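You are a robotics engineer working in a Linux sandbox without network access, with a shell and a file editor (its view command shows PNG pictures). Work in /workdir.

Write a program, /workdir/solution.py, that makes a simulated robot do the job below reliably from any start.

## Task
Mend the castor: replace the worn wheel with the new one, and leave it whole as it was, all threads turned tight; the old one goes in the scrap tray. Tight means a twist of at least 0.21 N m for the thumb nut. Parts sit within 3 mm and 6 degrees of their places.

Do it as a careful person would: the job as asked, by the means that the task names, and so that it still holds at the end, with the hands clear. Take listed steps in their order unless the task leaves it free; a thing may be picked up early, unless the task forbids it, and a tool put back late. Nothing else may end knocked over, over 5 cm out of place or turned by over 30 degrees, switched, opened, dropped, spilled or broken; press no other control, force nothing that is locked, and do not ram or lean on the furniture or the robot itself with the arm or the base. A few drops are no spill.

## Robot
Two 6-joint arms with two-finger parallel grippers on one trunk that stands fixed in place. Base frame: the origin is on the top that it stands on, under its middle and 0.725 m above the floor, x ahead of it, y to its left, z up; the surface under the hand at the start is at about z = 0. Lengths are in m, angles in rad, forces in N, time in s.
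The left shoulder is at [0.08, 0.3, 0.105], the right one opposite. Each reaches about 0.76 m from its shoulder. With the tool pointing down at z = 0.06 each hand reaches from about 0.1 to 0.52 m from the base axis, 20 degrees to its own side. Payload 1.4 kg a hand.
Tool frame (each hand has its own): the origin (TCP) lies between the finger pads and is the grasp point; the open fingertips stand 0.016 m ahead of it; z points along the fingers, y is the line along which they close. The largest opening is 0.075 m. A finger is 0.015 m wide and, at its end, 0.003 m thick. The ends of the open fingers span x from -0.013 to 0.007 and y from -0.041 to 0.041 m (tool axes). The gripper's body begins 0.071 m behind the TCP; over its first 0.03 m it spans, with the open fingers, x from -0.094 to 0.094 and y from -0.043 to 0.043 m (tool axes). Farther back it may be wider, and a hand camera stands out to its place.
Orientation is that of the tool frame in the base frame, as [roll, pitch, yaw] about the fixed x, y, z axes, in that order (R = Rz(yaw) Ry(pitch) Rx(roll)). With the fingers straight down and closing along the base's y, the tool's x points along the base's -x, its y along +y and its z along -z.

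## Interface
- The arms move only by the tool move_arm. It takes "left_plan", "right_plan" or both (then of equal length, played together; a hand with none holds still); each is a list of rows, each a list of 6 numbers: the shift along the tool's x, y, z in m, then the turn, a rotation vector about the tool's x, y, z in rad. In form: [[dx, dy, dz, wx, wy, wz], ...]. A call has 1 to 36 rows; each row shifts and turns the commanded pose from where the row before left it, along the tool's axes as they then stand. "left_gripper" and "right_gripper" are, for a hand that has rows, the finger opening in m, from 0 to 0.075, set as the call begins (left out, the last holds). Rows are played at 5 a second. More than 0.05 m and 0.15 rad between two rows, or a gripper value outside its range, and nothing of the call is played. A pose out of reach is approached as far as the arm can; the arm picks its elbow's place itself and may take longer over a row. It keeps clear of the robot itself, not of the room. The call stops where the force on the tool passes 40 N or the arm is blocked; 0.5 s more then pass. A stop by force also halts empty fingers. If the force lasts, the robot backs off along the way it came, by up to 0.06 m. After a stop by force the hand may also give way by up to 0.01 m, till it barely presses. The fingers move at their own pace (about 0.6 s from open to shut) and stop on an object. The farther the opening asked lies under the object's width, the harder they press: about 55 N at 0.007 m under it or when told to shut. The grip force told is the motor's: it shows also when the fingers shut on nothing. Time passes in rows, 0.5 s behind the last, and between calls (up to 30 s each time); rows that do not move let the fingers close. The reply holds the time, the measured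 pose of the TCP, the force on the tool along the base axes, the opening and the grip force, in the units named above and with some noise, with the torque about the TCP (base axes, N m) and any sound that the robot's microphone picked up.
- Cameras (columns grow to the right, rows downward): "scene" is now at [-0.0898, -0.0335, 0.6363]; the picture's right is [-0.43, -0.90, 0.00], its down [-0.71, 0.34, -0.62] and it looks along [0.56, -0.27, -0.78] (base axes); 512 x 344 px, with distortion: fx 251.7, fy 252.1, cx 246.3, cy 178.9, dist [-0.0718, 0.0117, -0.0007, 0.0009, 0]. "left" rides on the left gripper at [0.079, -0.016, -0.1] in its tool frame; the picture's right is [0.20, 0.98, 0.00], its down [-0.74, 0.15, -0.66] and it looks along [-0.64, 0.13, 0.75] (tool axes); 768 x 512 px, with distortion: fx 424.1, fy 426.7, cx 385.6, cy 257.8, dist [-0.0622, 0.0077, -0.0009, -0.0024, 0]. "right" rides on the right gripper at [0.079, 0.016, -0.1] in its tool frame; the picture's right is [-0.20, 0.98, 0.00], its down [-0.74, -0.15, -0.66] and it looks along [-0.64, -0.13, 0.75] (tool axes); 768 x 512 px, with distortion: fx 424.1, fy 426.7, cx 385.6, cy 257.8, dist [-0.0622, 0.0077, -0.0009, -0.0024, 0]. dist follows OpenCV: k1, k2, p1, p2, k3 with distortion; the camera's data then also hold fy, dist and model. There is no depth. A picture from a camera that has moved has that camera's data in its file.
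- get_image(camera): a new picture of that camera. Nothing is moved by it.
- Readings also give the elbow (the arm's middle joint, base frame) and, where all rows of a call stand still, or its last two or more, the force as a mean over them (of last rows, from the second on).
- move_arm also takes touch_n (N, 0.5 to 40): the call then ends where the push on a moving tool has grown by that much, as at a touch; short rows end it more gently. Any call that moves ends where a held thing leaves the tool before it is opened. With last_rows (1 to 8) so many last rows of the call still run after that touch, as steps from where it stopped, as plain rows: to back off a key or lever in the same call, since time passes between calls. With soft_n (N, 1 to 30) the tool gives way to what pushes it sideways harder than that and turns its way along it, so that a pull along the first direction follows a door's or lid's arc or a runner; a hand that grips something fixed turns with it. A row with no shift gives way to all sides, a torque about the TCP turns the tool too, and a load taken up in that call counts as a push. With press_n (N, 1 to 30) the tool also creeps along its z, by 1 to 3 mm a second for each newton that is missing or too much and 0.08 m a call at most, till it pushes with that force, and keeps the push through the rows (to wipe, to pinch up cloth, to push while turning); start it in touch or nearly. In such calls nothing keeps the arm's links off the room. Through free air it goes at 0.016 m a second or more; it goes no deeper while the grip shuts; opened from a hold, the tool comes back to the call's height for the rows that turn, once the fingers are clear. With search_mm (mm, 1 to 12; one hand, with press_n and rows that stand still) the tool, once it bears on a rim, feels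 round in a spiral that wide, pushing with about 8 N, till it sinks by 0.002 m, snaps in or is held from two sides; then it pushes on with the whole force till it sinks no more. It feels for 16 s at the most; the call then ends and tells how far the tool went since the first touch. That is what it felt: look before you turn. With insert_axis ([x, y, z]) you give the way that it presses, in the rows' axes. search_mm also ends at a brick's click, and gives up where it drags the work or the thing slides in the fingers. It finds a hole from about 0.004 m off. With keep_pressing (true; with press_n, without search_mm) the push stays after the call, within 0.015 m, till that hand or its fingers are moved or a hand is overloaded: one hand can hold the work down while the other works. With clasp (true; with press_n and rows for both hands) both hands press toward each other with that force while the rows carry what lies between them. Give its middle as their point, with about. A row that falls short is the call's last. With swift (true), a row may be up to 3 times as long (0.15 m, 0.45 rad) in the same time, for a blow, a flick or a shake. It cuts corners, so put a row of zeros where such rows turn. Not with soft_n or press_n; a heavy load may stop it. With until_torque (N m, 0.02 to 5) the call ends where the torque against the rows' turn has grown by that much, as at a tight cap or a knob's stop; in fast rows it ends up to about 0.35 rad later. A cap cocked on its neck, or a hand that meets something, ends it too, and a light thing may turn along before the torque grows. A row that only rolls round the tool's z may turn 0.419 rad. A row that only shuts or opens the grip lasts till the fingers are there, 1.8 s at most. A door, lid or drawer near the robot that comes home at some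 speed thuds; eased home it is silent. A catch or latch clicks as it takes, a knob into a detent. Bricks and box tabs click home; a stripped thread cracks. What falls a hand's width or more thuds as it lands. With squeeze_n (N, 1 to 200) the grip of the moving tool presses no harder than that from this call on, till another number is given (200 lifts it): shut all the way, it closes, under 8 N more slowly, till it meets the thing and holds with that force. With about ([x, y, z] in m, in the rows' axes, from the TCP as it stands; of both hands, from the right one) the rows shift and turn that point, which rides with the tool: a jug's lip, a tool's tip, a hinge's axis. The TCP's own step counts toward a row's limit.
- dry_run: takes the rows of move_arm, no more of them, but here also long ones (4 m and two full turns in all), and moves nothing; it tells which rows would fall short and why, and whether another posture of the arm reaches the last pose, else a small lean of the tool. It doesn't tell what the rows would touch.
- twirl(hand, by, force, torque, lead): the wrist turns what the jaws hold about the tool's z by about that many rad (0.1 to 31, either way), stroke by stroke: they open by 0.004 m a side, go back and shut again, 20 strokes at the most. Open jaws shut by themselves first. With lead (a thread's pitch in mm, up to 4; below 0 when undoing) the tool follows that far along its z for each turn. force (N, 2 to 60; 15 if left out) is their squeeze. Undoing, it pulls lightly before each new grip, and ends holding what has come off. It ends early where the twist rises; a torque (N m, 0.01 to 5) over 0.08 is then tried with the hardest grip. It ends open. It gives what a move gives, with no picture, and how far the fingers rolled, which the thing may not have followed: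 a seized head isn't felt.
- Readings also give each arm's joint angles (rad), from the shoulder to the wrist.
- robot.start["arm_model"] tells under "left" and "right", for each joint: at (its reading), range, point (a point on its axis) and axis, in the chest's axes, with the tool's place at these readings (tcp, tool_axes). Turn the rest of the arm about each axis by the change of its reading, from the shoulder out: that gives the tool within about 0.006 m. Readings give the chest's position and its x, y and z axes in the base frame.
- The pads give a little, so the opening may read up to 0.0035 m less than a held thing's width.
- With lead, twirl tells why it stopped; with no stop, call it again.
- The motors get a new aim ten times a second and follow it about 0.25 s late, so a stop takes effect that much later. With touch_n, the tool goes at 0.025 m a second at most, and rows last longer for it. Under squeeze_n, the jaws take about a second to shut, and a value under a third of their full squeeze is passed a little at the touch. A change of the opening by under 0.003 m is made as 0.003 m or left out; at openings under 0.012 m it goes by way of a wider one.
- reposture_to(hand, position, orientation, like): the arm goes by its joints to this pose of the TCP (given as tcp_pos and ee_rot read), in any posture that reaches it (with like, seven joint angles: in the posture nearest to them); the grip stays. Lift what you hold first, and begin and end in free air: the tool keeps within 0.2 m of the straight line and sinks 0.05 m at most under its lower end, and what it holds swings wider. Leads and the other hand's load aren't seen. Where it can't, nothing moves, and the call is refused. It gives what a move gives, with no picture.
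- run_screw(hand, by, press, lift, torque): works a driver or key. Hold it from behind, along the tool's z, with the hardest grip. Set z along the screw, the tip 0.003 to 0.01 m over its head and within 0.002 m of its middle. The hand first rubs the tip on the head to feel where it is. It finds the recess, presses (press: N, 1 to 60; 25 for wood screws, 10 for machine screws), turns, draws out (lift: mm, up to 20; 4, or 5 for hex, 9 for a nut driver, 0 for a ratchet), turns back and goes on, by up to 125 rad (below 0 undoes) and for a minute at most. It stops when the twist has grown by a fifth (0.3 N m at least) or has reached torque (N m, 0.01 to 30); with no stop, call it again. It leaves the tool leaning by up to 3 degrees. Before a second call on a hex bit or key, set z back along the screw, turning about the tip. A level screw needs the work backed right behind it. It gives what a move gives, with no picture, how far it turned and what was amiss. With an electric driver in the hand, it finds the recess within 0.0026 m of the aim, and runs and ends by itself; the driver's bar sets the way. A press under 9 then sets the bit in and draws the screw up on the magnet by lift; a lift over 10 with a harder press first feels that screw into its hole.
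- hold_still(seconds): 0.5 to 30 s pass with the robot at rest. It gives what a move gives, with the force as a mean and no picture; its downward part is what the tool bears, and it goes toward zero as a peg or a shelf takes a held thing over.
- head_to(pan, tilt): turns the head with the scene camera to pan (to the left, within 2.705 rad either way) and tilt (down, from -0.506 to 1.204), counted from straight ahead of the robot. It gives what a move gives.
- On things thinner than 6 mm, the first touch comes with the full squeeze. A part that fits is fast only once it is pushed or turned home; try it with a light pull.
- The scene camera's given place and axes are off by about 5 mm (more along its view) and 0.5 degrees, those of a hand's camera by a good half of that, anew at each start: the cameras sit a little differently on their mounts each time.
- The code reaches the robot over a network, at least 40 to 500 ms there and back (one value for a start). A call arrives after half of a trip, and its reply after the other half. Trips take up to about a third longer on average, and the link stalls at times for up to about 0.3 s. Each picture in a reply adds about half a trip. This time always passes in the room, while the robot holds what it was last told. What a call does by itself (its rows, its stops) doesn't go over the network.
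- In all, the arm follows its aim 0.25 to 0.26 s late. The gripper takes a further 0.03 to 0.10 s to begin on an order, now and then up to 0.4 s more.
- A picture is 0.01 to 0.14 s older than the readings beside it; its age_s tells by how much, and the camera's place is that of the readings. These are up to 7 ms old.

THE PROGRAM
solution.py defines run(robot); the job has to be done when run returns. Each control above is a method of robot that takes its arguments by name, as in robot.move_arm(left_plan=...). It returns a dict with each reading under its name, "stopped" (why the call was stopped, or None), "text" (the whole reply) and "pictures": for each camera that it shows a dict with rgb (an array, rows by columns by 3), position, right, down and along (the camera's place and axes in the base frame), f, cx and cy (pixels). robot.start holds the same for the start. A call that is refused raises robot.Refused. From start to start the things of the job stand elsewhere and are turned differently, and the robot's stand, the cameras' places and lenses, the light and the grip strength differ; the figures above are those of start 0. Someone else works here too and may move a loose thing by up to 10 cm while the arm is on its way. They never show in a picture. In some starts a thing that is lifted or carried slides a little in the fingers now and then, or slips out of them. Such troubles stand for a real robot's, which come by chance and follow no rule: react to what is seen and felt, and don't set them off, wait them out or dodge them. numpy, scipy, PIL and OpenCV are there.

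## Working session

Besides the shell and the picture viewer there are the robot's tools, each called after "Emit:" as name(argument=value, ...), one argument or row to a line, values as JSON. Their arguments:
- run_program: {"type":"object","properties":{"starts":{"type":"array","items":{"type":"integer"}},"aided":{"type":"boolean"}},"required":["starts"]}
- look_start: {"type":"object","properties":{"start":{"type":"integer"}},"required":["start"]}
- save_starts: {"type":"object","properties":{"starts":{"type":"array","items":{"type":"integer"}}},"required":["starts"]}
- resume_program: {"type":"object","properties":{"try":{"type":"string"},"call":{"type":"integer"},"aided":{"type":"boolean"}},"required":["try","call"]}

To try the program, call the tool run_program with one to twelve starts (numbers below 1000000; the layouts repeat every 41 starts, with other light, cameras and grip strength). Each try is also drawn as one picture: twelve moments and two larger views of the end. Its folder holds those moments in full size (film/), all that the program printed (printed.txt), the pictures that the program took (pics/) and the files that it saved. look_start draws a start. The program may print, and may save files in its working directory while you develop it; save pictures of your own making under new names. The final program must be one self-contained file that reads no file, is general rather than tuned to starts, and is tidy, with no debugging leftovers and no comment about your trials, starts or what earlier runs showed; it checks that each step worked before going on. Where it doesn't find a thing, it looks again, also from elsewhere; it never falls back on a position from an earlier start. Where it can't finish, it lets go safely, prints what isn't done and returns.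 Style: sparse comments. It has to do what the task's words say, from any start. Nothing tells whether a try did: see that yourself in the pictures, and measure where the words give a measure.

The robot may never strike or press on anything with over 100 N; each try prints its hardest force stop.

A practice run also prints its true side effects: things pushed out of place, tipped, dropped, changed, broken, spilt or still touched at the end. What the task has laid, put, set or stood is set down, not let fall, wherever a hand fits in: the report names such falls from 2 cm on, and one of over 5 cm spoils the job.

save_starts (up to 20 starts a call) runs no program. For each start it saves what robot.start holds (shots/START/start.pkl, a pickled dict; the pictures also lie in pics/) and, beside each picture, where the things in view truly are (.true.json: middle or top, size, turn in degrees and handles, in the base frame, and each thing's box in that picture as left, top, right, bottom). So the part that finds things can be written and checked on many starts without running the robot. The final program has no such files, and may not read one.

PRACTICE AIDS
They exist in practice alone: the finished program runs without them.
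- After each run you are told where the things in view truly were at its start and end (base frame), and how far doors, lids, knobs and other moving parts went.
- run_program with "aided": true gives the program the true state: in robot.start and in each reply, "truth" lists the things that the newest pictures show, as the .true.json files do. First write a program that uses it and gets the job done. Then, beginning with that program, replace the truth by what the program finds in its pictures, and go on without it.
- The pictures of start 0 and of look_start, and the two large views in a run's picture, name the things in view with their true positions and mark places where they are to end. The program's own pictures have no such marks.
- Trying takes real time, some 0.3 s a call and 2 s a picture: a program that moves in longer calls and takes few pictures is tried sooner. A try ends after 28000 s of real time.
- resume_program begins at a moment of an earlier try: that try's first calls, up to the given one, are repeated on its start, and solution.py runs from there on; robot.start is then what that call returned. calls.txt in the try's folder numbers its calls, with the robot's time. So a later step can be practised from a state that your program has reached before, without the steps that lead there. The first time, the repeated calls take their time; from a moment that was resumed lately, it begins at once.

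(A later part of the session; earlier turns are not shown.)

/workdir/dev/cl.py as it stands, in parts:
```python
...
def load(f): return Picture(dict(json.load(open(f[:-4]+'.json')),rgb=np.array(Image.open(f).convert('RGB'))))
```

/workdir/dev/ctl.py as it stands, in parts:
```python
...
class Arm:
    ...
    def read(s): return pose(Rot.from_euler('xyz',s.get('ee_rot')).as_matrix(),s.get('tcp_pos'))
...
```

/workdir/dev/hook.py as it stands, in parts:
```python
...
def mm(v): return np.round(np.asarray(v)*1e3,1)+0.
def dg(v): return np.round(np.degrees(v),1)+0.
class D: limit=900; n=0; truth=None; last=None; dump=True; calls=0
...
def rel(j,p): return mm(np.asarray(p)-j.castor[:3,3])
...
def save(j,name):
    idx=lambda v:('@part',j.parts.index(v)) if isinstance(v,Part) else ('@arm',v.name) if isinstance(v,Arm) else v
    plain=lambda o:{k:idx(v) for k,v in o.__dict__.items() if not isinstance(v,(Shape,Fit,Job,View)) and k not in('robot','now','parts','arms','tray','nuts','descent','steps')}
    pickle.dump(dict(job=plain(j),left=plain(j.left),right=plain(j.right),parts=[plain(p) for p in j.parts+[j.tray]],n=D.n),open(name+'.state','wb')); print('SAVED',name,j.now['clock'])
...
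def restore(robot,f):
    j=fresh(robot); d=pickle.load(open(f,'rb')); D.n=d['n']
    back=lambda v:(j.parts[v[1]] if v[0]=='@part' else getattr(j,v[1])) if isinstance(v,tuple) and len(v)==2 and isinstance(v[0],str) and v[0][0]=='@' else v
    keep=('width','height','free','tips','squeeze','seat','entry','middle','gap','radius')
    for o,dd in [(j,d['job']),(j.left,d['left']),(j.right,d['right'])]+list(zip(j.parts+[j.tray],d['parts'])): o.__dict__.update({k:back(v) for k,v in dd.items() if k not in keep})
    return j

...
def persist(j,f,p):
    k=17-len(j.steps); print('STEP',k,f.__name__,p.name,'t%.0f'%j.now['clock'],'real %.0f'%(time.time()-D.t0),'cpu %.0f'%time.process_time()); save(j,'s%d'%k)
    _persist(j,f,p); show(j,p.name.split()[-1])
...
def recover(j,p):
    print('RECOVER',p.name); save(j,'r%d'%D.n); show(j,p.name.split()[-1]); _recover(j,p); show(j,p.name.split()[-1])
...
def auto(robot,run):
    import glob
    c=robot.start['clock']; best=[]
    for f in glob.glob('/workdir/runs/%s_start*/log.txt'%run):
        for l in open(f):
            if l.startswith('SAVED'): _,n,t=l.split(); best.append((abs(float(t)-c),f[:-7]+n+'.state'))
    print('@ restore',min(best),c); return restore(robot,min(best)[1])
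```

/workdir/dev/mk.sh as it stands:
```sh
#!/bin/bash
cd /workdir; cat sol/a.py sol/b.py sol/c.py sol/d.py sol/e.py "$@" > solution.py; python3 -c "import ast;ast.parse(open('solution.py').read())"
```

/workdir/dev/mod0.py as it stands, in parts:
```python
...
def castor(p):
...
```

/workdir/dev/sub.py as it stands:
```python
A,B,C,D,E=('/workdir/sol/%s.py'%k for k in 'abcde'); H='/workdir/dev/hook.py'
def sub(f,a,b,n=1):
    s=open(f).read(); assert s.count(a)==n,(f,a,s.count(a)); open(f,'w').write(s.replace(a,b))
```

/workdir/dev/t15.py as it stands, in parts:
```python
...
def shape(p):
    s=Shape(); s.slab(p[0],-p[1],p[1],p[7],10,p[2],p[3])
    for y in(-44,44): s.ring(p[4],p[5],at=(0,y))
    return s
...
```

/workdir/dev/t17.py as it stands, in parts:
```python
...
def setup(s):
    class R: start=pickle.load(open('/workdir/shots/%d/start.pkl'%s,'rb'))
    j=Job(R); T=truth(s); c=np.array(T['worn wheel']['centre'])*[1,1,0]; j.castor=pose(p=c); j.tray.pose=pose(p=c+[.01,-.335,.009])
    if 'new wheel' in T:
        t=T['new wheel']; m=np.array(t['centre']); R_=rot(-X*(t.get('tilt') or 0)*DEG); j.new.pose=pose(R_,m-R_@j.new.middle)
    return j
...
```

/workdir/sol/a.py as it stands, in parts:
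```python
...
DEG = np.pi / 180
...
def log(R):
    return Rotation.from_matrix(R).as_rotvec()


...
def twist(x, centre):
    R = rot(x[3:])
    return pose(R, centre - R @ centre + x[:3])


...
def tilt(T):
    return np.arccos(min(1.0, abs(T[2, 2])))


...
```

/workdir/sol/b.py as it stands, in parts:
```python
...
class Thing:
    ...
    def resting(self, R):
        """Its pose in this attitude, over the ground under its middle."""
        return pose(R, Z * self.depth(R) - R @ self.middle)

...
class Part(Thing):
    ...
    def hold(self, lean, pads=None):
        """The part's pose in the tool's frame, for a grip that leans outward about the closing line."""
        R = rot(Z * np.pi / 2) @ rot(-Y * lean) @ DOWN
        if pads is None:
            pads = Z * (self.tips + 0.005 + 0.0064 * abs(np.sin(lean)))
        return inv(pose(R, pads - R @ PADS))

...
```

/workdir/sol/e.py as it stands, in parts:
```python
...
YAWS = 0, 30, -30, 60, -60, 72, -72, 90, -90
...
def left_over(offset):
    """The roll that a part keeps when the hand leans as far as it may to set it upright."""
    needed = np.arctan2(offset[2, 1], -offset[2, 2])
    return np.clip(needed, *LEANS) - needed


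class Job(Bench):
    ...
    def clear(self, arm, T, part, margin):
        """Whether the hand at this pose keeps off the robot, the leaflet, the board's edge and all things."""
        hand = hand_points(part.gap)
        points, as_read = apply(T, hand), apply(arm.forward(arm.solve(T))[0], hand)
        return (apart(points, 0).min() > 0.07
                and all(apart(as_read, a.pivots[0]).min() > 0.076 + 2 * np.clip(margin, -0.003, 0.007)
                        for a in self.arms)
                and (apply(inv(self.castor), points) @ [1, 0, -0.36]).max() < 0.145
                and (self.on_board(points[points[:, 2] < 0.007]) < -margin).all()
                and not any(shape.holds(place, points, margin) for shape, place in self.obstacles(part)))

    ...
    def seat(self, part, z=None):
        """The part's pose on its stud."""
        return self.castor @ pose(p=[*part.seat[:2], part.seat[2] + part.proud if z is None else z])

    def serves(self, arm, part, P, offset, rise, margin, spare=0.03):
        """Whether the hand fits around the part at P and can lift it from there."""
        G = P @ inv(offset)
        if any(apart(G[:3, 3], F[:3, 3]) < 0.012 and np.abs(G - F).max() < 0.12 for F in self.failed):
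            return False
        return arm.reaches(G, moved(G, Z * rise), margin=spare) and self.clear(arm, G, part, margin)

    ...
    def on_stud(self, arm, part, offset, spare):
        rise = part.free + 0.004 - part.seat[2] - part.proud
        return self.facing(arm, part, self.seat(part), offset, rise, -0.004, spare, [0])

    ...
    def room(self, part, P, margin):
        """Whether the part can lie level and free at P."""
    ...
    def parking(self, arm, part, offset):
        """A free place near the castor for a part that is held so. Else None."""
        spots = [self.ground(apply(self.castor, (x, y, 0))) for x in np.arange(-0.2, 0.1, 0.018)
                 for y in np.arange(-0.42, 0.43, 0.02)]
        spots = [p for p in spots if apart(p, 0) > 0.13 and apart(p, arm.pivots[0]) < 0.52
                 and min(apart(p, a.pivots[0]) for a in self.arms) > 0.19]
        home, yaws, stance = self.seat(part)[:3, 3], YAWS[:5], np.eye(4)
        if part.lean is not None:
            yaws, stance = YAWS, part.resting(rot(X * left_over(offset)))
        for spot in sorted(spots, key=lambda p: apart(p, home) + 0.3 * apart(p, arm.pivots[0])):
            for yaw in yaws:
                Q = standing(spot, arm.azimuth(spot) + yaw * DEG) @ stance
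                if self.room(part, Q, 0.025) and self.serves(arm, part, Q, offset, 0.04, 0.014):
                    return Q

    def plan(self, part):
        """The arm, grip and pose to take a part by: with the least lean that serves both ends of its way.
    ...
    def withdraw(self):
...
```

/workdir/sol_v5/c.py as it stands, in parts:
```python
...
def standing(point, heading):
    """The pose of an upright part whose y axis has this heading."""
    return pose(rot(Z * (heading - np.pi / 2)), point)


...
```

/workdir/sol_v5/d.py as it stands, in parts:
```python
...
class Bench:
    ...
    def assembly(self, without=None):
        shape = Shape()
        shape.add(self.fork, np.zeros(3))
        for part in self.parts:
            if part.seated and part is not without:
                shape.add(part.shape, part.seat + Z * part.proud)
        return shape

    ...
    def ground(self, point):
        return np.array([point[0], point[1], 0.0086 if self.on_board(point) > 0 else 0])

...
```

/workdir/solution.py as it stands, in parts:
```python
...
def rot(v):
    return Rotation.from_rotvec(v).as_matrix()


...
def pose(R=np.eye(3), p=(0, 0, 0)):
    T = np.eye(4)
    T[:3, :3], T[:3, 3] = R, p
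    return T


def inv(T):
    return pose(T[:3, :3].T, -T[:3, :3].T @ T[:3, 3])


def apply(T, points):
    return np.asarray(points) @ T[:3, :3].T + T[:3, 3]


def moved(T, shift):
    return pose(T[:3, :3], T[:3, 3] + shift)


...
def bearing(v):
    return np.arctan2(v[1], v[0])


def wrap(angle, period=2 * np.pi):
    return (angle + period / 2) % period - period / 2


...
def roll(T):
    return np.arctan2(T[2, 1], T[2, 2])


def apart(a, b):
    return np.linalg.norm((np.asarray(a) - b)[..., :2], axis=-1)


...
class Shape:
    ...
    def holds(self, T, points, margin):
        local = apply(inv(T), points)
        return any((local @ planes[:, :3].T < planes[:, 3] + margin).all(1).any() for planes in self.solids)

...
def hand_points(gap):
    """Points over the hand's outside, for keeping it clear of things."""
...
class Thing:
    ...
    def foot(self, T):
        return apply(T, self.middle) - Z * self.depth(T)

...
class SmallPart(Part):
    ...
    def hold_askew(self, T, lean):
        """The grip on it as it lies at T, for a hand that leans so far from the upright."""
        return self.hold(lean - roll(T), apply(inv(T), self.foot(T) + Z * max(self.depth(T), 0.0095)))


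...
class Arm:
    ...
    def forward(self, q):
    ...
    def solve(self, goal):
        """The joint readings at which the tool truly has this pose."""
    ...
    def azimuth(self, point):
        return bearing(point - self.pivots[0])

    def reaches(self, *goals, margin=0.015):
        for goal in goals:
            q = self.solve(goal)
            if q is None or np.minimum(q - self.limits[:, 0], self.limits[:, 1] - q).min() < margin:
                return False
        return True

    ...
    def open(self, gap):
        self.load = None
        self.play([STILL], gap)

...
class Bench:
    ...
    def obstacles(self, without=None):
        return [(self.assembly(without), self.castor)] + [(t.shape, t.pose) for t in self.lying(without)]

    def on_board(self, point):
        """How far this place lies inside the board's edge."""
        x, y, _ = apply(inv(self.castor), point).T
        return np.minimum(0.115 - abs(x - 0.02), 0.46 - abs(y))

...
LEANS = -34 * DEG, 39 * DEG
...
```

```bash
cd /workdir; d=$(ls -d runs/* | tail -1); echo $d; grep -v "^  lower True\|^  lift\|^SAVED" $d/log.txt | tail -n +7 | cut -c1-175 | head -90
```

```text
runs/046_start0
@ cap
RECOVER cap
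L11 r t94 sc 0.77/535 inn [ 0.8  0.2 -0.3] 0.1 tcp [ -3.8  -1.7 181.6]
  proud cap None 0.26/12
L12 r t96 sc 0.76/672 inn [-0.4  0.6  0.1] 0.1 tcp [-33.3 -25.2 179.5]
  loc   cap NOT FOUND
  search   cap 0.48/12 at [142.9 -37.   17.4] ax [-1.    0.03  0.  ] hd -1.7
L13 r t125 sc 0.87/96 inn [ 0.6 -0.6 -0.1] 0.1 tcp [ 91.6 -59.6 178.9]
  loc   cap 0.39/12 at [159.1 -50.1  17.7] ax [-1.    0.06 -0.03] hd -3.2
L14 r t129 sc 0.78/563 inn [ 0.2  0.1 -0.1] 0.1 tcp [  6.6 -23.8 180.5]
  search   cap NOT FOUND
L15 r t155 sc 0.74/537 inn [-1.7  0.9 -0.6] 0.3 tcp [-148.4  -25.4  180. ]
  search   cap 1.10/50 at [-108.6  -84.4   15.7] ax [ 0.29  0.   -0.96] hd 90.1
L16 r t158 sc 0.72/497 inn [-0.3 -1.1  0.4] 0.2 tcp [-111.1  -88.7  181.4]
  loc   cap 1.12/61 at [-108.2  -85.9   14.9] ax [ 0.3   0.11 -0.95] hd 88.4
     truth yellow axle cap [-105.  -84.    9.] -31.0 154
STEP 0 remove cap t158 real 77 cpu 56
     truth yellow axle cap [-105.  -84.    9.] -31.0 154
STEP 0 install cap t158 real 77 cpu 56
Trying again: no hand can get at the cap.
RECOVER cap
     truth yellow axle cap [-105.  -84.    9.] -31.0 154
L17 r t167 sc 0.79/549 inn [ 0.5 -0.3 -0.1] 0.1 tcp [ -3.5  -1.9 180.4]
  proud cap None 0.25/11
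L18 r t170 sc 0.71/486 inn [-0.7 -0.4 -0.1] 0.2 tcp [-109.9  -88.   178.5]
  loc   cap 1.14/57 at [-108.   -86.    14.5] ax [ 0.38  0.08 -0.92] hd 87.6
     truth yellow axle cap [-105.  -84.    9.] -31.0 154
Trying again: no hand can get at the cap.
RECOVER cap
     truth yellow axle cap [-105.  -84.    9.] -31.0 154
L19 r t179 sc 0.79/554 inn [ 0.5  0.4 -0.3] 0.1 tcp [ -3.5  -2.6 182.1]
  proud cap None 0.24/11
L20 r t182 sc 0.71/486 inn [-0.6 -0.4  0.4] 0.2 tcp [-111.3  -88.9  181.5]
  loc   cap 1.09/62 at [-108.2  -86.    15.2] ax [ 0.42  0.05 -0.91] hd 87.3
     truth yellow axle cap [-105.  -84.    9.] -31.0 154
Trying again: no hand can get at the cap.
RECOVER cap
     truth yellow axle cap [-105.  -84.    9.] -31.0 154
L21 r t190 sc 0.78/543 inn [ 1.  -0.1 -0.1] 0.3 tcp [ -0.8  -4.8 178. ]
  proud cap None 0.24/11
L22 r t193 sc 0.72/498 inn [-0.3 -0.3  0.4] 0.1 tcp [-111.1  -86.8  179.8]
  loc   cap 1.13/64 at [-108.1  -85.6   15.3] ax [ 0.3   0.11 -0.95] hd 88.1
     truth yellow axle cap [-105.  -84.    9.] -31.0 154
Trying again: no hand can get at the cap.
RECOVER cap
     truth yellow axle cap [-105.  -84.    9.] -31.0 154
L23 r t203 sc 0.79/554 inn [-0.7  1.4 -0.2] 0.2 tcp [ -3.2  -2.6 179.5]
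  proud cap None 0.26/11
L24 r t205 sc 0.72/492 inn [ 0.  -0.3  0.4] 0.1 tcp [-111.4  -87.2  179.1]
  loc   cap 1.12/62 at [-107.8  -85.5   14.7] ax [ 0.3   0.11 -0.95] hd 88.1
     truth yellow axle cap [-105.  -84.    9.] -31.0 154
Trying again: no hand can get at the cap.
RECOVER cap
     truth yellow axle cap [-105.  -84.    9.] -31.0 154
L25 r t214 sc 0.79/535 inn [ 0.4  0.1 -0.4] 0.1 tcp [ -1.3  -1.8 179.4]
  proud cap None 0.25/11
L26 r t217 sc 0.73/505 inn [-0.4 -0.2  0.2] 0.1 tcp [-110.8  -85.7  179.9]
  loc   cap 1.13/62 at [-107.9  -85.4   14.6] ax [ 0.29  0.1  -0.95] hd 88.2
     truth yellow axle cap [-105.  -84.    9.] -31.0 154
Trying again: no hand can get at the cap.
RECOVER cap
     truth yellow axle cap [-105.  -84.    9.] -31.0 154
L27 r t226 sc 0.78/584 inn [ 0.7 -0.4 -0.4] 0.1 tcp [ -6.6  -4.3 181. ]
  proud cap None 0.26/12
L28 r t228 sc 0.72/481 inn [-0.7 -0.3 -0.1] 0.2 tcp [-112.1  -90.6  178. ]
  loc   cap 1.12/62 at [-108.2  -86.1   14.5] ax [ 0.29  0.12 -0.95] hd 88.2
     truth yellow axle cap [-105.  -84.    9.] -31.0 154
Trying again: no hand can get at the cap.
RECOVER cap
     truth yellow axle cap [-105.  -84.    9.] -31.0 154
L29 r t237 sc 0.78/540 inn [ 0.9 -0.3 -0.3] 0.2 tcp [ -2.6  -2.4 180.2]
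  proud cap None 0.23/10
L30 r t239 sc 0.72/489 inn [-1.  -0.1  0.1] 0.2 tcp [-110.4  -88.9  178.7]
  loc   cap 1.12/56 at [-108.1  -85.9   14.2] ax [ 0.36  0.08 -0.93] hd 87.4
     truth yellow axle cap [-105.  -84.    9.] -31.0 154
Trying again: no hand can get at the cap.
```

```bash
cd /workdir; cp solution_039.py solution.py; cat > dev/t36.py <<'P'
import sys,time,os; os.chdir('/tmp')
exec(''.join(open('/workdir/sol/%s.py'%k).read() for k in 'abcde')+open('/workdir/dev/hook.py').read())
print=_print
class R: start=pickle.load(open('/workdir/shots/0/start.pkl','rb')); Refused=KeyError
j=restore(R,sys.argv[1]); part={p.name:p for p in j.parts}[sys.argv[2]]; P=part.pose
print(rel(j,P[:3,3]),P[:3,2],mm(part.foot(P)))
for arm in j.arms:
    turns = np.array([0, np.pi]) - np.arctan2(P[2, 0], P[2, 1])
    for turn in turns:
        Q=P@pose(rot(Z*turn)); out=[]
        for lean in np.linspace(*LEANS,7):
            G=Q@inv(part.hold_askew(Q,lean)); q=arm.solve(G)
            if q is None or not arm.reaches(G,moved(G,Z*.035),margin=.08): out.append('reach' if q is None else 'lim%d'%np.argmin(np.minimum(q-arm.limits[:,0],arm.limits[:,1]-q))); continue
            hand=hand_points(part.gap); pts,ar=apply(G,hand),apply(arm.forward(q)[0],hand)
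            out.append('sh%.0f edge%.1f ob%d'%(1e3*min(apart(ar,a.pivots[0]).min() for a in j.arms),1e3*j.on_board(pts[pts[:,2]<.007]).max(initial=-1),any(s.holds(T,pts,0) for s,T in j.obstacles(part))))
        print(arm.name,'yaw',dg(wrap(bearing(Q[:3,0])+np.pi/2-arm.azimuth(Q[:3,3]))),'roll',dg(roll(Q)),out)
print(dg(j.right.limits))
P
python3 dev/t36.py /workdir/runs/046_start0/r19.state cap
```

```text
[-108.   -86.    14.5] [ 0.38051111  0.07900891 -0.92139507] [ 191.8 -199.3   -2.9]
left yaw -92.7 roll 157.1 ['reach', 'reach', 'reach', 'reach', 'reach', 'reach', 'reach']
left yaw 87.3 roll -157.1 ['reach', 'reach', 'reach', 'reach', 'reach', 'reach', 'reach']
right yaw 153.9 roll 157.1 ['sh39 edge-3.4 ob0', 'lim5', 'lim5', 'lim5', 'lim5', 'lim5', 'lim5']
right yaw -26.1 roll -157.1 ['sh123 edge105.1 ob1', 'sh98 edge4.1 ob1', 'sh75 edge-1.1 ob1', 'sh57 edge0.1 ob1', 'sh43 edge0.9 ob0', 'sh34 edge1.4 ob0', 'sh30 edge-3.8 ob0']
[[-148.  173.]
 [ -88.  118.]
 [   2.  175.]
 [ -88.   88.]
 [   2.  178.]
 [-118.  118.]]
```

```bash
cd /workdir; cat > dev/e18.py <<'P'

def run(robot):
    j=auto(robot,'038'); D.limit=600
    part=[p for p in j.parts[:6] if not p.seated and p.pose is None][-1]
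    print('@',part.name); part.pose=standing(j.ground(j.seat(part)[:3,3]),0)
    try:
        j.recover(part); j.persist(j.remove,part)
        j.persist(j.install,part)
    except Trouble as t: print('@ FAILED',t)
    save(j,'end'); j.withdraw()
P
cat > dev/lg.sh <<'P'
#!/bin/bash
# lg.sh [first [count]]: brief log of the newest run
cd /workdir; d=$(ls -d runs/* | tail -1); echo $d $(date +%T)
grep -v "^  lower True\|^  lift\|^SAVED\|^L[0-9]* [lr] t[0-9]* sc [^|]*$" $d/log.txt | sed -E 's/ sc [0-9./]+ inn \[[^]]*\] [0-9.]+ tcp \[[^]]*\]//; s/ +/ /g' | tail -n +${1:-1} | cut -c1-150 | head -${2:-60}
P
chmod +x dev/lg.sh; dev/mk.sh dev/hook.py dev/e18.py
```

```text
(no output)
```

Emit:
resume_program(
  try="038_start1",
  call=52,
  aided=true,
)

```text
start 1: the program crashed; ended at 786 s after 400 calls; force stops 0; side effects: none; picture: runs/047_start1/film.png
truly, at the start (base frame, m): new wheel middle [0.235, 0.388, 0.031], turned -81.0 degrees; side plate middle [0.25, -0.009, 0.099], turned -90.0 degrees; thumb nut middle [0.25, -0.053, 0.111], turned -90.0 degrees; thumb nut middle [0.25, 0.035, 0.111], turned -90.0 degrees; yellow axle cap middle [0.25, 0.035, 0.126], turned -90.0 degrees; worn wheel middle [0.25, 0.035, 0.059], turned -90.0 degrees; scrap tray top [0.26, -0.3, 0.013], turned -90.0 degrees; scrap tray middle [0.26, -0.3, 0.023], turned -90.0 degrees; castor leaflet middle [0.546, 0.115, 0.133], turned -91.0 degrees; castor fork in its holder middle [0.25, -0.028, 0.068], turned -90.0 degrees; repair board middle [0.27, 0.035, 0.005], turned -90.0 degrees; yut throwing stick middle [0.38, 0.732, 0.046], turned -90.0 degrees
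truly, at the end (base frame, m): new wheel middle [0.235, 0.388, 0.031], turned -81.0 degrees; white spacer middle [0.251, 0.035, 0.087], turned -91.0 degrees; side plate middle [0.25, -0.009, 0.099], turned -90.0 degrees; thumb nut middle [0.25, -0.053, 0.111], turned -90.0 degrees; thumb nut middle [0.25, 0.035, 0.111], turned -90.0 degrees; yellow axle cap middle [0.199, 0.114, 0.018], turned 73.0 degrees; worn wheel middle [0.251, 0.035, 0.059], turned -91.0 degrees; scrap tray top [0.26, -0.3, 0.013], turned -90.0 degrees; scrap tray middle [0.26, -0.3, 0.023], turned -90.0 degrees; repair board middle [0.27, 0.035, 0.005], turned -90.0 degrees; castor fork in its holder middle [0.25, -0.028, 0.068], turned -90.0 degrees; ginger sweet carton back flap middle [0.315, -0.595, 0.215], turned to 106.0 degrees (shut 0.0, open 108.0); castor leaflet middle [0.546, 0.115, 0.133], turned -91.0 degrees; ginger sweet bag middle [0.314, -0.732, 0.132], turned 0.0 degrees; ginger sweet carton middle [0.315, -0.73, 0.125], turned 0.0 degrees
truly, parts that move: ginger sweet carton back flap turns from 0 (shut) to 108 (open) degrees: 106 at the start, 106 to 106 on the way, 106 at the end
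@ restore (0.0, '/workdir/runs/038_start1/d0.state') 102.2
@ cap
Trying again: no good grip on the cap was found.
Trying again: no good grip on the cap was found.
dev time limit
```

```bash
cd /workdir; dev/lg.sh 2 80
```

```text
runs/047_start1 10:17:27
@ cap
RECOVER cap
 proud cap None 0.20/9
 loc cap NOT FOUND
 search cap 1.04/75 at [-76.4 -34.9 23.8] ax [-0.01 0. -1. ] hd 90.0
 loc cap 1.05/76 at [-76.4 -35.8 23.9] ax [-0.01 -0.01 -1. ] hd 90.0
 truth yellow axle cap [-77. -35. 17.] -7.0 180
STEP 0 remove cap t115 real 48 cpu 4
 truth yellow axle cap [-77. -35. 17.] -7.0 180
STEP 0 install cap t115 real 48 cpu 4
PARK [-63.5 81.7 21.4] yaw 89.1
PLAN cap right lean RIGHTING 39.0 roll 179.2 left 106.2 at [-76.4 -35.8 23.9] yaw -9.3
 loc cap 1.01/57 at [-77.6 -35.2 24.2] ax [-0.01 0. -1. ] hd 89.3
 loc cap 0.98/55 at [-76.8 -33.7 25.6] ax [-0.01 0. -1. ] hd 89.3
 loc cap 1.00/54 at [-75.8 -34.1 24.3] ax [ 0. 0. -1.] hd 89.1
 picked gap 16.8 off [-4.5 -1.2 5.9]
L17 r t148 | cap 0.88/30 off [-7.3 -0.1 7.9] at [-74.5 -30.7 24.5] tilt [-0.2 0.1]
PARK [-63.5 81.7 21.6] yaw 89.1
L18 r t161 | cap 0.88/30 off [-7.3 -0.1 7.9] at [-61.2 80.9 36.8] tilt [ 52.4 -16.9]
 lower False -> [-62.5 81.4 17.4] F [-2.8 3. 7.8]
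 loc cap 1.04/51 at [-64.3 80. 20.4] ax [ 0.96 -0.29 -0.05] hd 163.3
PARK [-63.5 81.8 17.3] yaw 89.1
PLAN cap right lean RIGHTING -15.8 roll 92.8 left 74.6 at [-64.3 80. 20.4] yaw 90.2
 loc cap 0.99/29 at [-63. 80.1 19.2] ax [ 0.95 -0.3 0.05] hd 162.9
 loc cap 0.90/25 at [-63.4 80.6 18.7] ax [ 0.96 -0.29 0.03] hd 163.5
 loc cap 0.91/29 at [-65.3 81.7 17.3] ax [ 0.95 -0.3 0.08] hd 163.4
 picked gap 17.4 off [-11.2 -0.3 8.7]
L23 r t202 | cap 0.92/9 off [-11. -0.1 8.5] at [-64.5 82. 17.3] tilt [ 54.7 -16.6]
PARK [-63.6 81.8 17.3] yaw 89.1
L24 r t208 | cap 0.94/10 off [-11. -0.1 8.5] at [-62. 82. 33.8] tilt [ 53.1 -17. ]
 lower False -> [-62.4 81.5 15.2] F [-0.9 -1.4 6.3]
 loc cap 0.92/18 at [-60.8 72.3 18.8] ax [ 0.95 -0.3 0.1 ] hd 162.3
PARK [-63.5 81.7 17.2] yaw 89.1
PLAN cap right lean RIGHTING -21.8 roll 84.5 left 72.3 at [-60.8 72.3 18.8] yaw 89.9
 loc cap 0.93/27 at [-61. 72.4 18.2] ax [ 0.95 -0.3 0.07] hd 162.3
 loc cap 0.94/27 at [-61.8 73.5 16.1] ax [ 0.95 -0.31 0.03] hd 162.3
 loc cap 0.92/28 at [-61.6 73.6 16.4] ax [ 0.95 -0.3 0.04] hd 162.7
 picked gap 16.8 off [-10.2 -0.3 8.6]
L29 r t251 | cap 0.84/8 off [-10.4 -0.1 9.5] at [-62.4 73.6 15. ] tilt [ 54.4 -17.7]
PARK [-63.7 81.8 17.5] yaw 89.0
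L30 r t257 | cap 0.85/9 off [-10.4 -0.1 9.5] at [-62.7 82.6 34.1] tilt [ 54. -17.1]
 lower False -> [-62.3 81.2 13.7] F [-0.9 -3.7 5.1]
 loc cap 0.97/27 at [-60. 77.8 19. ] ax [ 0.95 -0.32 0.04] hd 161.1
PARK [-63.6 81.8 17.3] yaw 89.1
PLAN cap right lean RIGHTING -21.8 roll 87.7 left 75.5 at [-60. 77.8 19. ] yaw 88.6
 loc cap 0.97/28 at [-59.8 77.8 18.3] ax [ 0.94 -0.33 0.05] hd 160.8
 loc cap 0.95/26 at [-60.2 78.1 17.7] ax [ 0.94 -0.33 0.03] hd 160.6
 loc cap 0.97/27 at [-60.4 78.3 16.8] ax [ 0.95 -0.32 0.04] hd 161.1
 picked gap 17.1 off [-8.5 0.3 8.1]
L35 r t299 | cap 0.80/8 off [-8.8 -0.1 7.9] at [-60.4 78.7 17. ] tilt [ 54. -19.]
PARK [-63.5 81.8 17.3] yaw 89.1
L36 r t304 | cap 0.79/8 off [-8.8 -0.1 7.9] at [-62.5 82.7 34.6] tilt [ 52.8 -17. ]
 lower False -> [-62.3 81.3 15.6] F [-1.3 -6.3 5.8]
 loc cap 0.98/27 at [-58. 84.5 19.2] ax [ 0.96 -0.28 0.06] hd 163.5
PARK [-63.5 81.8 17.3] yaw 89.1
PLAN cap right lean RIGHTING -21.8 roll 86.7 left 74.6 at [-58. 84.5 19.2] yaw 91.0
 loc cap 0.93/27 at [-57.9 84.6 18.8] ax [ 0.96 -0.29 0.05] hd 163.1
 loc cap 0.99/27 at [-58.3 84.9 18.6] ax [ 0.96 -0.29 0.01] hd 163.2
 loc cap 0.98/27 at [-58.5 83.5 17.8] ax [ 0.96 -0.27 0.06] hd 163.3
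 picked gap 17.1 off [-7.3 0.5 6.9]
L41 r t346 | cap 0.88/9 off [-7.5 0. 7.9] at [-58.2 84.5 16.8] tilt [ 54.9 -16.3]
PARK [-45.6 82.2 17.4] yaw 89.1
L42 r t352 | cap 0.92/9 off [-7.5 -0.1 7.8] at [-44.4 82.7 34.1] tilt [ 53. -19.2]
 ! None ['the right forearm leant on something, up to 5 N']
 ! None ['the right forearm leant on something, up to 4 N']
 ! None ['the right forearm leant on something, up to 7 N']
 ! None ['the right forearm leant on something, up to 10 N']
 ! None ['the right forearm leant on something, up to 10 N']
 lower False -> [-45.3 81.2 15.4] F [ 0.1 -7. 3.2]
 ! None ['the right forearm leant on something, up to 10 N']
 loc cap 1.00/28 at [-43.4 81.4 17.8] ax [ 0.93 -0.34 0.11] hd 160.0
PARK [-63.4 81.7 17.1] yaw 89.1
PLAN cap right lean RIGHTING -21.8 roll 83.9 left 71.8 at [-43.4 81.4 17.8] yaw 89.3
 loc cap 0.92/28 at [-43.2 81.8 17.5] ax [ 0.93 -0.34 0.13] hd 159.7
 loc cap 0.93/28 at [-43.6 82.6 16.7] ax [ 0.93 -0.35 0.1 ] hd 158.5
 loc cap 0.93/26 at [-43.4 82.9 15.9] ax [ 0.93 -0.35 0.13] hd 158.5
 picked gap 16.8 off [-9.7 -0.7 9. ]
L47 r t393 | cap 0.87/9 off [-9.5 -0.1 8.6] at [-44. 83.1 16.2] tilt [ 53.6 -20.3]
PARK [-63.6 81.8 17.4] yaw 89.1
L48 r t399 | cap 0.88/9 off [-9.4 -0.1 8.5] at [-64.1 83.4 38.9] tilt [ 53.5 -16.8]
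```

```bash
cd /workdir; cp solution_039.py solution.py; python3 - <<'P'
import pickle,numpy as np
np.set_printoptions(suppress=True,precision=3)
s=pickle.load(open('shots/0/start.pkl','rb')); m=s['arm_model']['right']
for k in range(7): print(np.array(m['point'][k])+s['chest position'],m['axis'][k],m['at'][k])
print(np.array(m['tcp'])+s['chest position'])
P
grep -l "leant" runs/*/log.txt; cat dev/t17.py; python3 - <<'P'
import cv2,glob
f=sorted(glob.glob('/workdir/runs/047_start1/film/*')); print([x.split('/')[-1] for x in f])
ims=[cv2.imread(f[k]) for k in (5,6)]; cv2.imwrite('/workdir/pics/m.png',cv2.hconcat([cv2.resize(i,(700,int(700*i.shape[0]/i.shape[1]))) for i in ims]))
P
```

```text
[ 0.06  -0.3    0.064] [0.0, 0.0, 1.0] 0.00454
[ 0.08  -0.3    0.105] [-0.0045, 1.0, 0.0] 0.43337
[ 0.08  -0.3    0.105] [0.0, 0.0, 0.0] 0.0
[ 0.191 -0.299  0.345] [-0.0045, 1.0, 0.0] 1.27077
[ 0.442 -0.298  0.372] [-0.0045, 1.0, 0.0] 1.43344
[ 0.481 -0.298  0.298] [-1.0, -0.0045, -0.0039] 1.56416
[ 0.442 -0.298  0.262] [0.0038, 0.0067, -1.0] -0.00436
[ 0.399 -0.298  0.131]
runs/047_start1/log.txt
import pickle,glob,sys,json,time
exec(''.join(open('/workdir/sol/%s.py'%k).read() for k in 'abcde'))
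np.set_printoptions(suppress=True,linewidth=200)
def truth(s):
    T={}
    for f in glob.glob('/workdir/shots/%d/pics/*.true.json'%s):
        d=json.load(open(f))
        for t in (d if isinstance(d,list) else d['things']): T[t['name']]=t
    return T
def setup(s):
    class R: start=pickle.load(open('/workdir/shots/%d/start.pkl'%s,'rb'))
    j=Job(R); T=truth(s); c=np.array(T['worn wheel']['centre'])*[1,1,0]; j.castor=pose(p=c); j.tray.pose=pose(p=c+[.01,-.335,.009])
    if 'new wheel' in T:
        t=T['new wheel']; m=np.array(t['centre']); R_=rot(-X*(t.get('tilt') or 0)*DEG); j.new.pose=pose(R_,m-R_@j.new.middle)
    return j
if __name__=='__main__':
  for s in map(int,sys.argv[1:]):
    j=setup(s); rng=np.random.default_rng(s+int(time.time()))
    for a in j.arms: a.error[:9]=rng.normal(0,1,9)*np.r_[np.array([1,.5,.5,2,2,3])*DEG,[.005]*3]
    out=['%d (%.2f,%.3f) new %s |'%(s,*j.castor[:2,3],None if j.new.pose is None else np.round((j.new.pose-j.castor)[:2,3]*1e3))]; t0=time.time()
    try:
        for p in(j.cap,j.axle_nut,j.rear_nut,j.plate,j.spacer,j.worn):
            if p in j.nuts: p.proud=THREAD
            a,o,Q=j.plan(p); p.seated=False; p.proud=0
            p.pose=j.in_tray(a,o) if p is j.worn else j.parking(a,p,o); p.pose=twist(np.r_[rng.normal(0,.002,2),0,0,0,rng.normal(0,.04)],p.pose[:3,3])@p.pose
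            out.append('%s:%s%d%s'%(p.name[:2],a.name[0],round(tilt(o)/DEG),'' if p is j.worn else '(%d,%d)'%tuple((p.pose-j.castor)[:2,3]*1e3)))
        out.append('|')
        for p in(j.new,j.spacer,j.plate,j.rear_nut,j.axle_nut,j.cap):
            for rep in range(2):
                a,o,Q=j.plan(p); out.append('%s:%s%d'%(p.name[:2],a.name[0],round(tilt(o)/DEG)))
                if j.on_stud(a,p,o,-.01) is not None: break
                p.pose=None; p.pose=j.parking(a,p,o); out.append('RELAY(%d,%d)'%tuple((p.pose-j.castor)[:2,3]*1e3))
            p.seated=True; p.pose=None
    except Trouble as e: out.append('FAIL %s'%e)
    print(*out,'%.0fs'%(time.time()-t0),flush=True)
['00_0s.png', '01_44s.png', '02_70s.png', '03_106s.png', '04_140s.png', '05_201s.png', '06_251s.png', '07_349s.png', '08_430s.png', '09_593s.png', '10_694s.png', '11_786s.png']
```

View /workdir/pics/m.png

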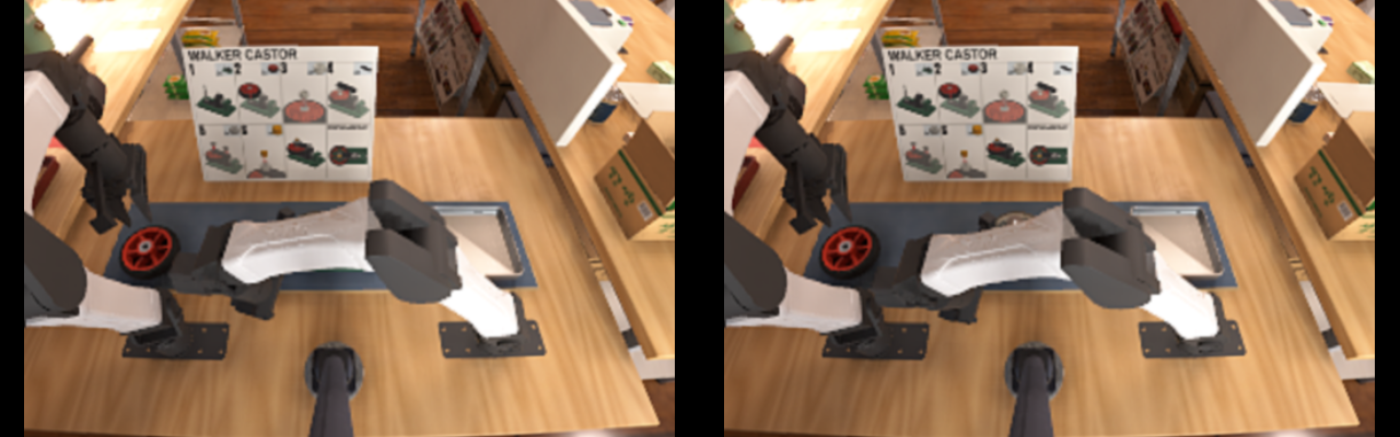

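```bash
cd /workdir; cat > dev/t37.py <<'P'
import sys; sys.path.insert(0,'/workdir/dev')
from t17 import *
j=setup(1); a=j.right; p=j.cap
def joints(a,q):
    T=np.eye(4); out=[]
    for axis,pivot,angle in zip(a.axes,a.pivots,q-a.rest): out.append(apply(T,pivot)); T=T@twist(np.r_[0,0,0,axis*angle],pivot)
    return np.array(out)
for x in (-.0635,-.0456):
  for lean in (-34,39):
    spot=j.ground(j.castor[:3,3]+[x,.082,0]); G=standing(spot,a.azimuth(spot)+89*DEG)@inv(p.hold(lean*DEG)); q=a.solve(G)
    print(x,lean,None if q is None else (np.round(q/DEG),np.round((joints(a,q)[2:]-j.castor[:3,3])*1e3).tolist()))
P
python3 dev/t37.py; grep -n -B3 -A1 "leant" runs/047_start1/log.txt | cut -c1-140 | sed -n '1,5p;22,60p' | head -30
```

```text
-0.0635 -34 (array([ 90.,  52.,  65.,  75., 122., -68.]), [[-191.0, -108.0, 268.0], [-192.0, 139.0, 213.0], [-192.0, 162.0, 133.0], [-173.0, 117.0, 112.0]])
-0.0635 39 (array([  63.,   43.,   69.,   75.,   52., -102.]), [[-99.0, -155.0, 297.0], [14.0, 67.0, 257.0], [28.0, 93.0, 179.0], [-11.0, 65.0, 156.0]])
-0.0456 -34 (array([ 88.,  53.,  62.,  77., 122., -69.]), [[-181.0, -104.0, 263.0], [-172.0, 143.0, 213.0], [-171.0, 167.0, 133.0], [-154.0, 122.0, 112.0]])
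-0.0456 39 (array([  61.,   45.,   67.,   75.,   52., -101.]), [[-90.0, -155.0, 292.0], [32.0, 63.0, 257.0], [46.0, 90.0, 179.0], [6.0, 63.0, 156.0]])
97-  lift None -> [-58.   85.1  34.7] F [ 0.2 -0.1 -1.4]
98-PARK [-45.6  82.2  17.4] yaw 89.1
99-L42 r t352 sc 0.74/145 inn [ 1.2 -0.6 -1.6] 0.3 tcp [-42.7  82.   44.8] | cap 0.92/9 off [-7.5 -0.1  7.8] at [-44.4  82.7  34.1] tilt [ 5
100:   ! None ['the right forearm leant on something, up to 5 N']
101:   ! None ['the right forearm leant on something, up to 4 N']
```

```bash
cd /workdir; sed -i 's/default_rng(s+int(time.time()))/default_rng(s+int(os.environ.get("SEED",0)))/; s/^import pickle,glob,sys,json,time/import pickle,glob,sys,json,time,os/' dev/t17.py
(python3 dev/t17.py 0 1 3 4 5 6 17 34 37 38 > /tmp/a1.txt &  python3 dev/t17.py 2 7 10 14 22 24 26 29 31 40 > /tmp/a2.txt; wait)
cd dev; python3 - <<'P'
from sub import *
sub(E,'''        """Whether the hand at this pose keeps off the robot, the leaflet, the board's edge and all things."""
        hand = hand_points(part.gap)
        points, as_read = apply(T, hand), apply(arm.forward(arm.solve(T))[0], hand)
        return (apart(points, 0).min() > 0.07
''','''        """Whether hand and wrist keep off the robot, the leaflet, the board's edge and all things."""
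        hand, wrist = hand_points(part.gap), apply(T, [(-0.043, 0, -z) for z in (0.12, 0.16, 0.2, 0.24)])
        points, as_read = apply(T, hand), apply(arm.forward(arm.solve(T))[0], hand)
        return (apart(points, 0).min() > 0.07
                and all(apart(wrist, a.pivots[0]).min() > 0.17 for a in self.arms if a is not arm)
                and not self.assembly().holds(self.castor, wrist, 0.05)
''')
sub(E,'''        home, yaws, stance = self.seat(part)[:3, 3], YAWS[:5], np.eye(4)
        if part.lean is not None:
            yaws, stance = YAWS, part.resting(rot(X * left_over(offset)))
''','''        home, yaws, stance, grips = self.seat(part)[:3, 3], YAWS[:5], np.eye(4), [offset]
        if part.lean is not None:
            yaws, stance = YAWS, part.resting(rot(X * left_over(offset)))
            grips += [part.hold_askew(stance, lean) for lean in LEANS]
''')
sub(E,'''                if self.room(part, Q, 0.025) and self.serves(arm, part, Q, offset, 0.04, 0.014):
''','''                if self.room(part, Q, 0.025) and all(self.serves(arm, part, Q, g, 0.04, 0.014) for g in grips):
''')
sub(E,'''        """A free place near the castor for a part that is held so. Else None."""''','''        """A free place near the castor for a part that is held so, with room to right it. Else None."""''')
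P
cd ..; (python3 dev/t17.py 0 1 3 4 5 6 17 34 37 38 > /tmp/b1.txt &  python3 dev/t17.py 2 7 10 14 22 24 26 29 31 40 > /tmp/b2.txt; wait); cat /tmp/a[12].txt | sed 's/ [0-9]*s$//' > /tmp/a.txt; cat /tmp/b[12].txt | sed 's/ [0-9]*s$//' > /tmp/b.txt; diff /tmp/a.txt /tmp/b.txt; head -3 /tmp/b1.txt; grep -c FAIL /tmp/b.txt
```

```text
0 (0.30,-0.115) new [  8. 157.] | ca:r9(-145,22) ax:r9(-143,98) re:r6(89,-199) si:r15(-147,199) sp:r9(-58,239) wo:r15 | ne:r15 sp:r9 si:r15 re:r6 ax:r9 ca:r9 12s
1 (0.25,0.035) new [-15. 353.] | ca:l9(-21,119) ax:l9(69,102) re:r6(-151,-143) si:l12(-146,60) sp:l9(56,157) wo:r18 | ne:l15 sp:l9 si:r9 re:r6 ax:l9 ca:l9 8s
3 (0.30,-0.015) new [-43. 396.] | ca:r9(-126,-80) ax:r9(-142,1) re:r3(87,-198) si:r9(-20,139) sp:r9(-147,59) wo:r15 | ne:l18 sp:r9 si:r9 re:r3 ax:r9 ca:r9 12s
0
```

```bash
cd /workdir; cat > dev/t38.py <<'P'
import sys; sys.path.insert(0,'/workdir/dev')
from t17 import *
for s in map(int,sys.argv[1:]):
  for rep in range(3):
    j=setup(s); rng=np.random.default_rng(s*10+rep+1000*int(os.environ.get("SEED",0)))
    for a in j.arms: a.error[:9]=rng.normal(0,1,9)*np.r_[np.array([1,.5,.5,2,2,3])*DEG,[.005]*3]
    p=(j.cap,j.axle_nut,j.cap)[rep]; j.cap.seated=p.seated=False; ang=(180,rng.choice([90,180]),90)[rep]
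    while True:
        spot=j.ground(j.castor[:3,3]+[rng.uniform(-.16,.14),rng.uniform(-.25,.2),0]); P=standing(spot,rng.uniform(0,6.3))@p.resting(rot(X*ang*DEG))
        if not any(sh.holds(T,apply(P,p.shape.edges[:,:3]),0) for sh,T in j.obstacles(p)) and abs(j.on_board(spot))>.009: break
    p.pose=P; out=['%d %s %d at %s:'%(s,p.name,ang,np.round((spot-j.castor[:3,3])[:2]*1e3))]; t0=time.time()
    try:
        for k in range(6):
            a,o,Q=j.plan(p)
            if p.lean is None: out.append('OK %s%d %s'%(a.name[0],tilt(o)/DEG,j.on_stud(a,p,o,-.01) is not None)); break
            p.pose=None; Q=j.parking(a,p,o); r=left_over(o); h=bearing(Q[:3,0])+np.pi/2
            out.append('%s%d>%d(%d,%d;%d)'%(a.name[0],p.lean/DEG,r/DEG,*((Q-j.castor)[:2,3]*1e3),wrap(h-a.azimuth(Q[:3,3]))/DEG))
            p.pose=standing(j.ground(apply(Q,p.middle))+[*rng.normal(0,.003,2),0],h+rng.normal(0,.04))@p.resting(rot(X*(np.round(r/(np.pi/2))*np.pi/2+rng.normal(0,.05))))
    except Trouble as e: out.append('FAIL')
    print(*out,'%.0fs'%(time.time()-t0),flush=True)
P
export OMP_NUM_THREADS=1; (timeout 550 python3 dev/t38.py 0 1 3 4 > /tmp/b1.txt &  timeout 550 python3 dev/t38.py 5 17 34 37 > /tmp/b2.txt; wait); cat /tmp/b[12].txt
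```

```text
0 cap 180 at [ -33. -237.]: FAIL 36s
0 axle nut 180 at [-81.  88.]: r39>107(-193,22;-58) l26>-72(-62,257;61) l-34>-16(-57,259;60) OK r6 True 31s
0 cap 90 at [107.  99.]: l14>-65(-124,225;-61) l-34>-21(-58,259;60) OK r6 True 29s
1 cap 180 at [ 112. -148.]: l32>113(-13,122;58) l39>11(-18,120;59) OK l6 True 7s
1 axle nut 180 at [  5. 191.]: l-34>-107(-44,118;61) l-34>-19(-40,119;60) OK l6 True 9s
1 cap 90 at [117. 146.]: l39>16(-17,120;59) OK l6 True 3s
3 cap 180 at [ 105. -180.]: r-27>-113(-145,-66;30) l39>21(-35,120;59) OK r6 True 11s
3 axle nut 90 at [ 93. 154.]: l8>-59(-43,118;61) l-27>-26(-41,119;60) OK l12 True 7s
3 cap 90 at [-157.  -43.]: r14>-65(-145,-66;30) l39>15(-18,120;59) OK r6 True 8s
4 cap 180 at [-118.  -83.]: l-34>-107(-62,96;91) l-34>-18(-57,98;90) OK r6 True 26s
4 axle nut 180 at [-113. -125.]: l8>137(-15,120;59) l-34>-104(-26,118;61) l-34>-17(-22,119;60) OK r6 True 26s
4 cap 90 at [29. 91.]: l32>-83(-62,96;91) l-34>-18(-57,98;90) OK l8 True 14s
5 cap 180 at [  52. -222.]: l-27>-113(-62,96;61) l-34>-16(-57,99;60) OK l8 True 7s
5 axle nut 180 at [14. 81.]: l-34>-107(-61,116;61) l-34>-12(-39,119;30) OK l6 True 7s
5 cap 90 at [-138.  -26.]: l39>16(-54,101;59) OK l6 True 3s
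17 cap 180 at [-133.   16.]: r39>107(-134,142;88) l-34>-15(-21,119;60) OK r8 True 28s
17 axle nut 90 at [108. 173.]: l-21>77(-31,122;70) l-34>-12(-39,119;72) OK r8 True 8s
17 cap 90 at [-10.  55.]: FAIL 1s
34 cap 180 at [-136. -242.]: FAIL 11s
34 axle nut 180 at [-16.  87.]: l39>107(-13,121;70) l-34>-15(-21,119;60) OK r6 True 6s
34 cap 90 at [-144. -129.]: FAIL 2s
37 cap 180 at [112. -51.]: l8>137(-51,102;70) l39>107(-49,103;70) l-34>-15(-57,98;72) OK l6 True 31s
37 axle nut 90 at [-135.  -58.]: l8>-59(-43,117;61) l-27>-18(-39,119;60) OK l8 True 6s
37 cap 90 at [  58. -235.]: r-9>-41(-145,-144;30) OK l6 True 13s
```

```bash
cd /workdir; dev/mk.sh dev/hook.py dev/e18.py
```

```text
(no output)
```

Emit:
resume_program(
  try="038_start1",
  call=52,
  aided=true,
)

```text
start 1: the program ran to its end; ended at 449 s after 202 calls; force stops 0; side effects: none; picture: runs/048_start1/film.png
truly, at the start (base frame, m): new wheel middle [0.235, 0.388, 0.031], turned -81.0 degrees; side plate middle [0.25, -0.009, 0.099], turned -90.0 degrees; thumb nut middle [0.25, -0.053, 0.111], turned -90.0 degrees; thumb nut middle [0.25, 0.035, 0.111], turned -90.0 degrees; yellow axle cap middle [0.25, 0.035, 0.126], turned -90.0 degrees; worn wheel middle [0.25, 0.035, 0.059], turned -90.0 degrees; scrap tray top [0.26, -0.3, 0.013], turned -90.0 degrees; scrap tray middle [0.26, -0.3, 0.023], turned -90.0 degrees; castor leaflet middle [0.546, 0.115, 0.133], turned -91.0 degrees; castor fork in its holder middle [0.25, -0.028, 0.068], turned -90.0 degrees; repair board middle [0.27, 0.035, 0.005], turned -90.0 degrees; yut throwing stick middle [0.38, 0.732, 0.046], turned -90.0 degrees
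truly, at the end (base frame, m): new wheel middle [0.235, 0.388, 0.031], turned -81.0 degrees; side plate middle [0.25, -0.009, 0.099], turned -90.0 degrees; thumb nut middle [0.25, -0.053, 0.111], turned -90.0 degrees; thumb nut middle [0.25, 0.035, 0.111], turned -90.0 degrees; yellow axle cap middle [0.25, 0.035, 0.126], turned 145.0 degrees; worn wheel middle [0.25, 0.035, 0.059], turned -90.0 degrees; scrap tray top [0.26, -0.3, 0.013], turned -90.0 degrees; scrap tray middle [0.26, -0.3, 0.023], turned -90.0 degrees; ginger sweet carton back flap middle [0.315, -0.595, 0.215], turned to 106.0 degrees (shut 0.0, open 108.0); castor fork in its holder middle [0.25, -0.027, 0.068], turned -90.0 degrees; repair board middle [0.27, 0.035, 0.005], turned -90.0 degrees; ginger sweet bag middle [0.314, -0.732, 0.132], turned 0.0 degrees; ginger sweet carton middle [0.315, -0.73, 0.125], turned 0.0 degrees; castor leaflet middle [0.546, 0.115, 0.133], turned -91.0 degrees; yut throwing stick middle [0.38, 0.732, 0.046], turned -90.0 degrees
truly, parts that move: ginger sweet carton back flap turns from 0 (shut) to 108 (open) degrees: 106 at the start, 106 to 106 on the way, 106 at the end; ginger sweet carton right flap turns from 0 (shut) to 108 (open) degrees: 98 at the start, 98 to 98 on the way, 98 at the end; ginger sweet carton left flap turns from 0 (shut) to 108 (open) degrees: 100 at the start, 100 to 100 on the way, 100 at the end
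@ restore (0.0, '/workdir/runs/038_start1/d0.state') 102.2
@ cap
```

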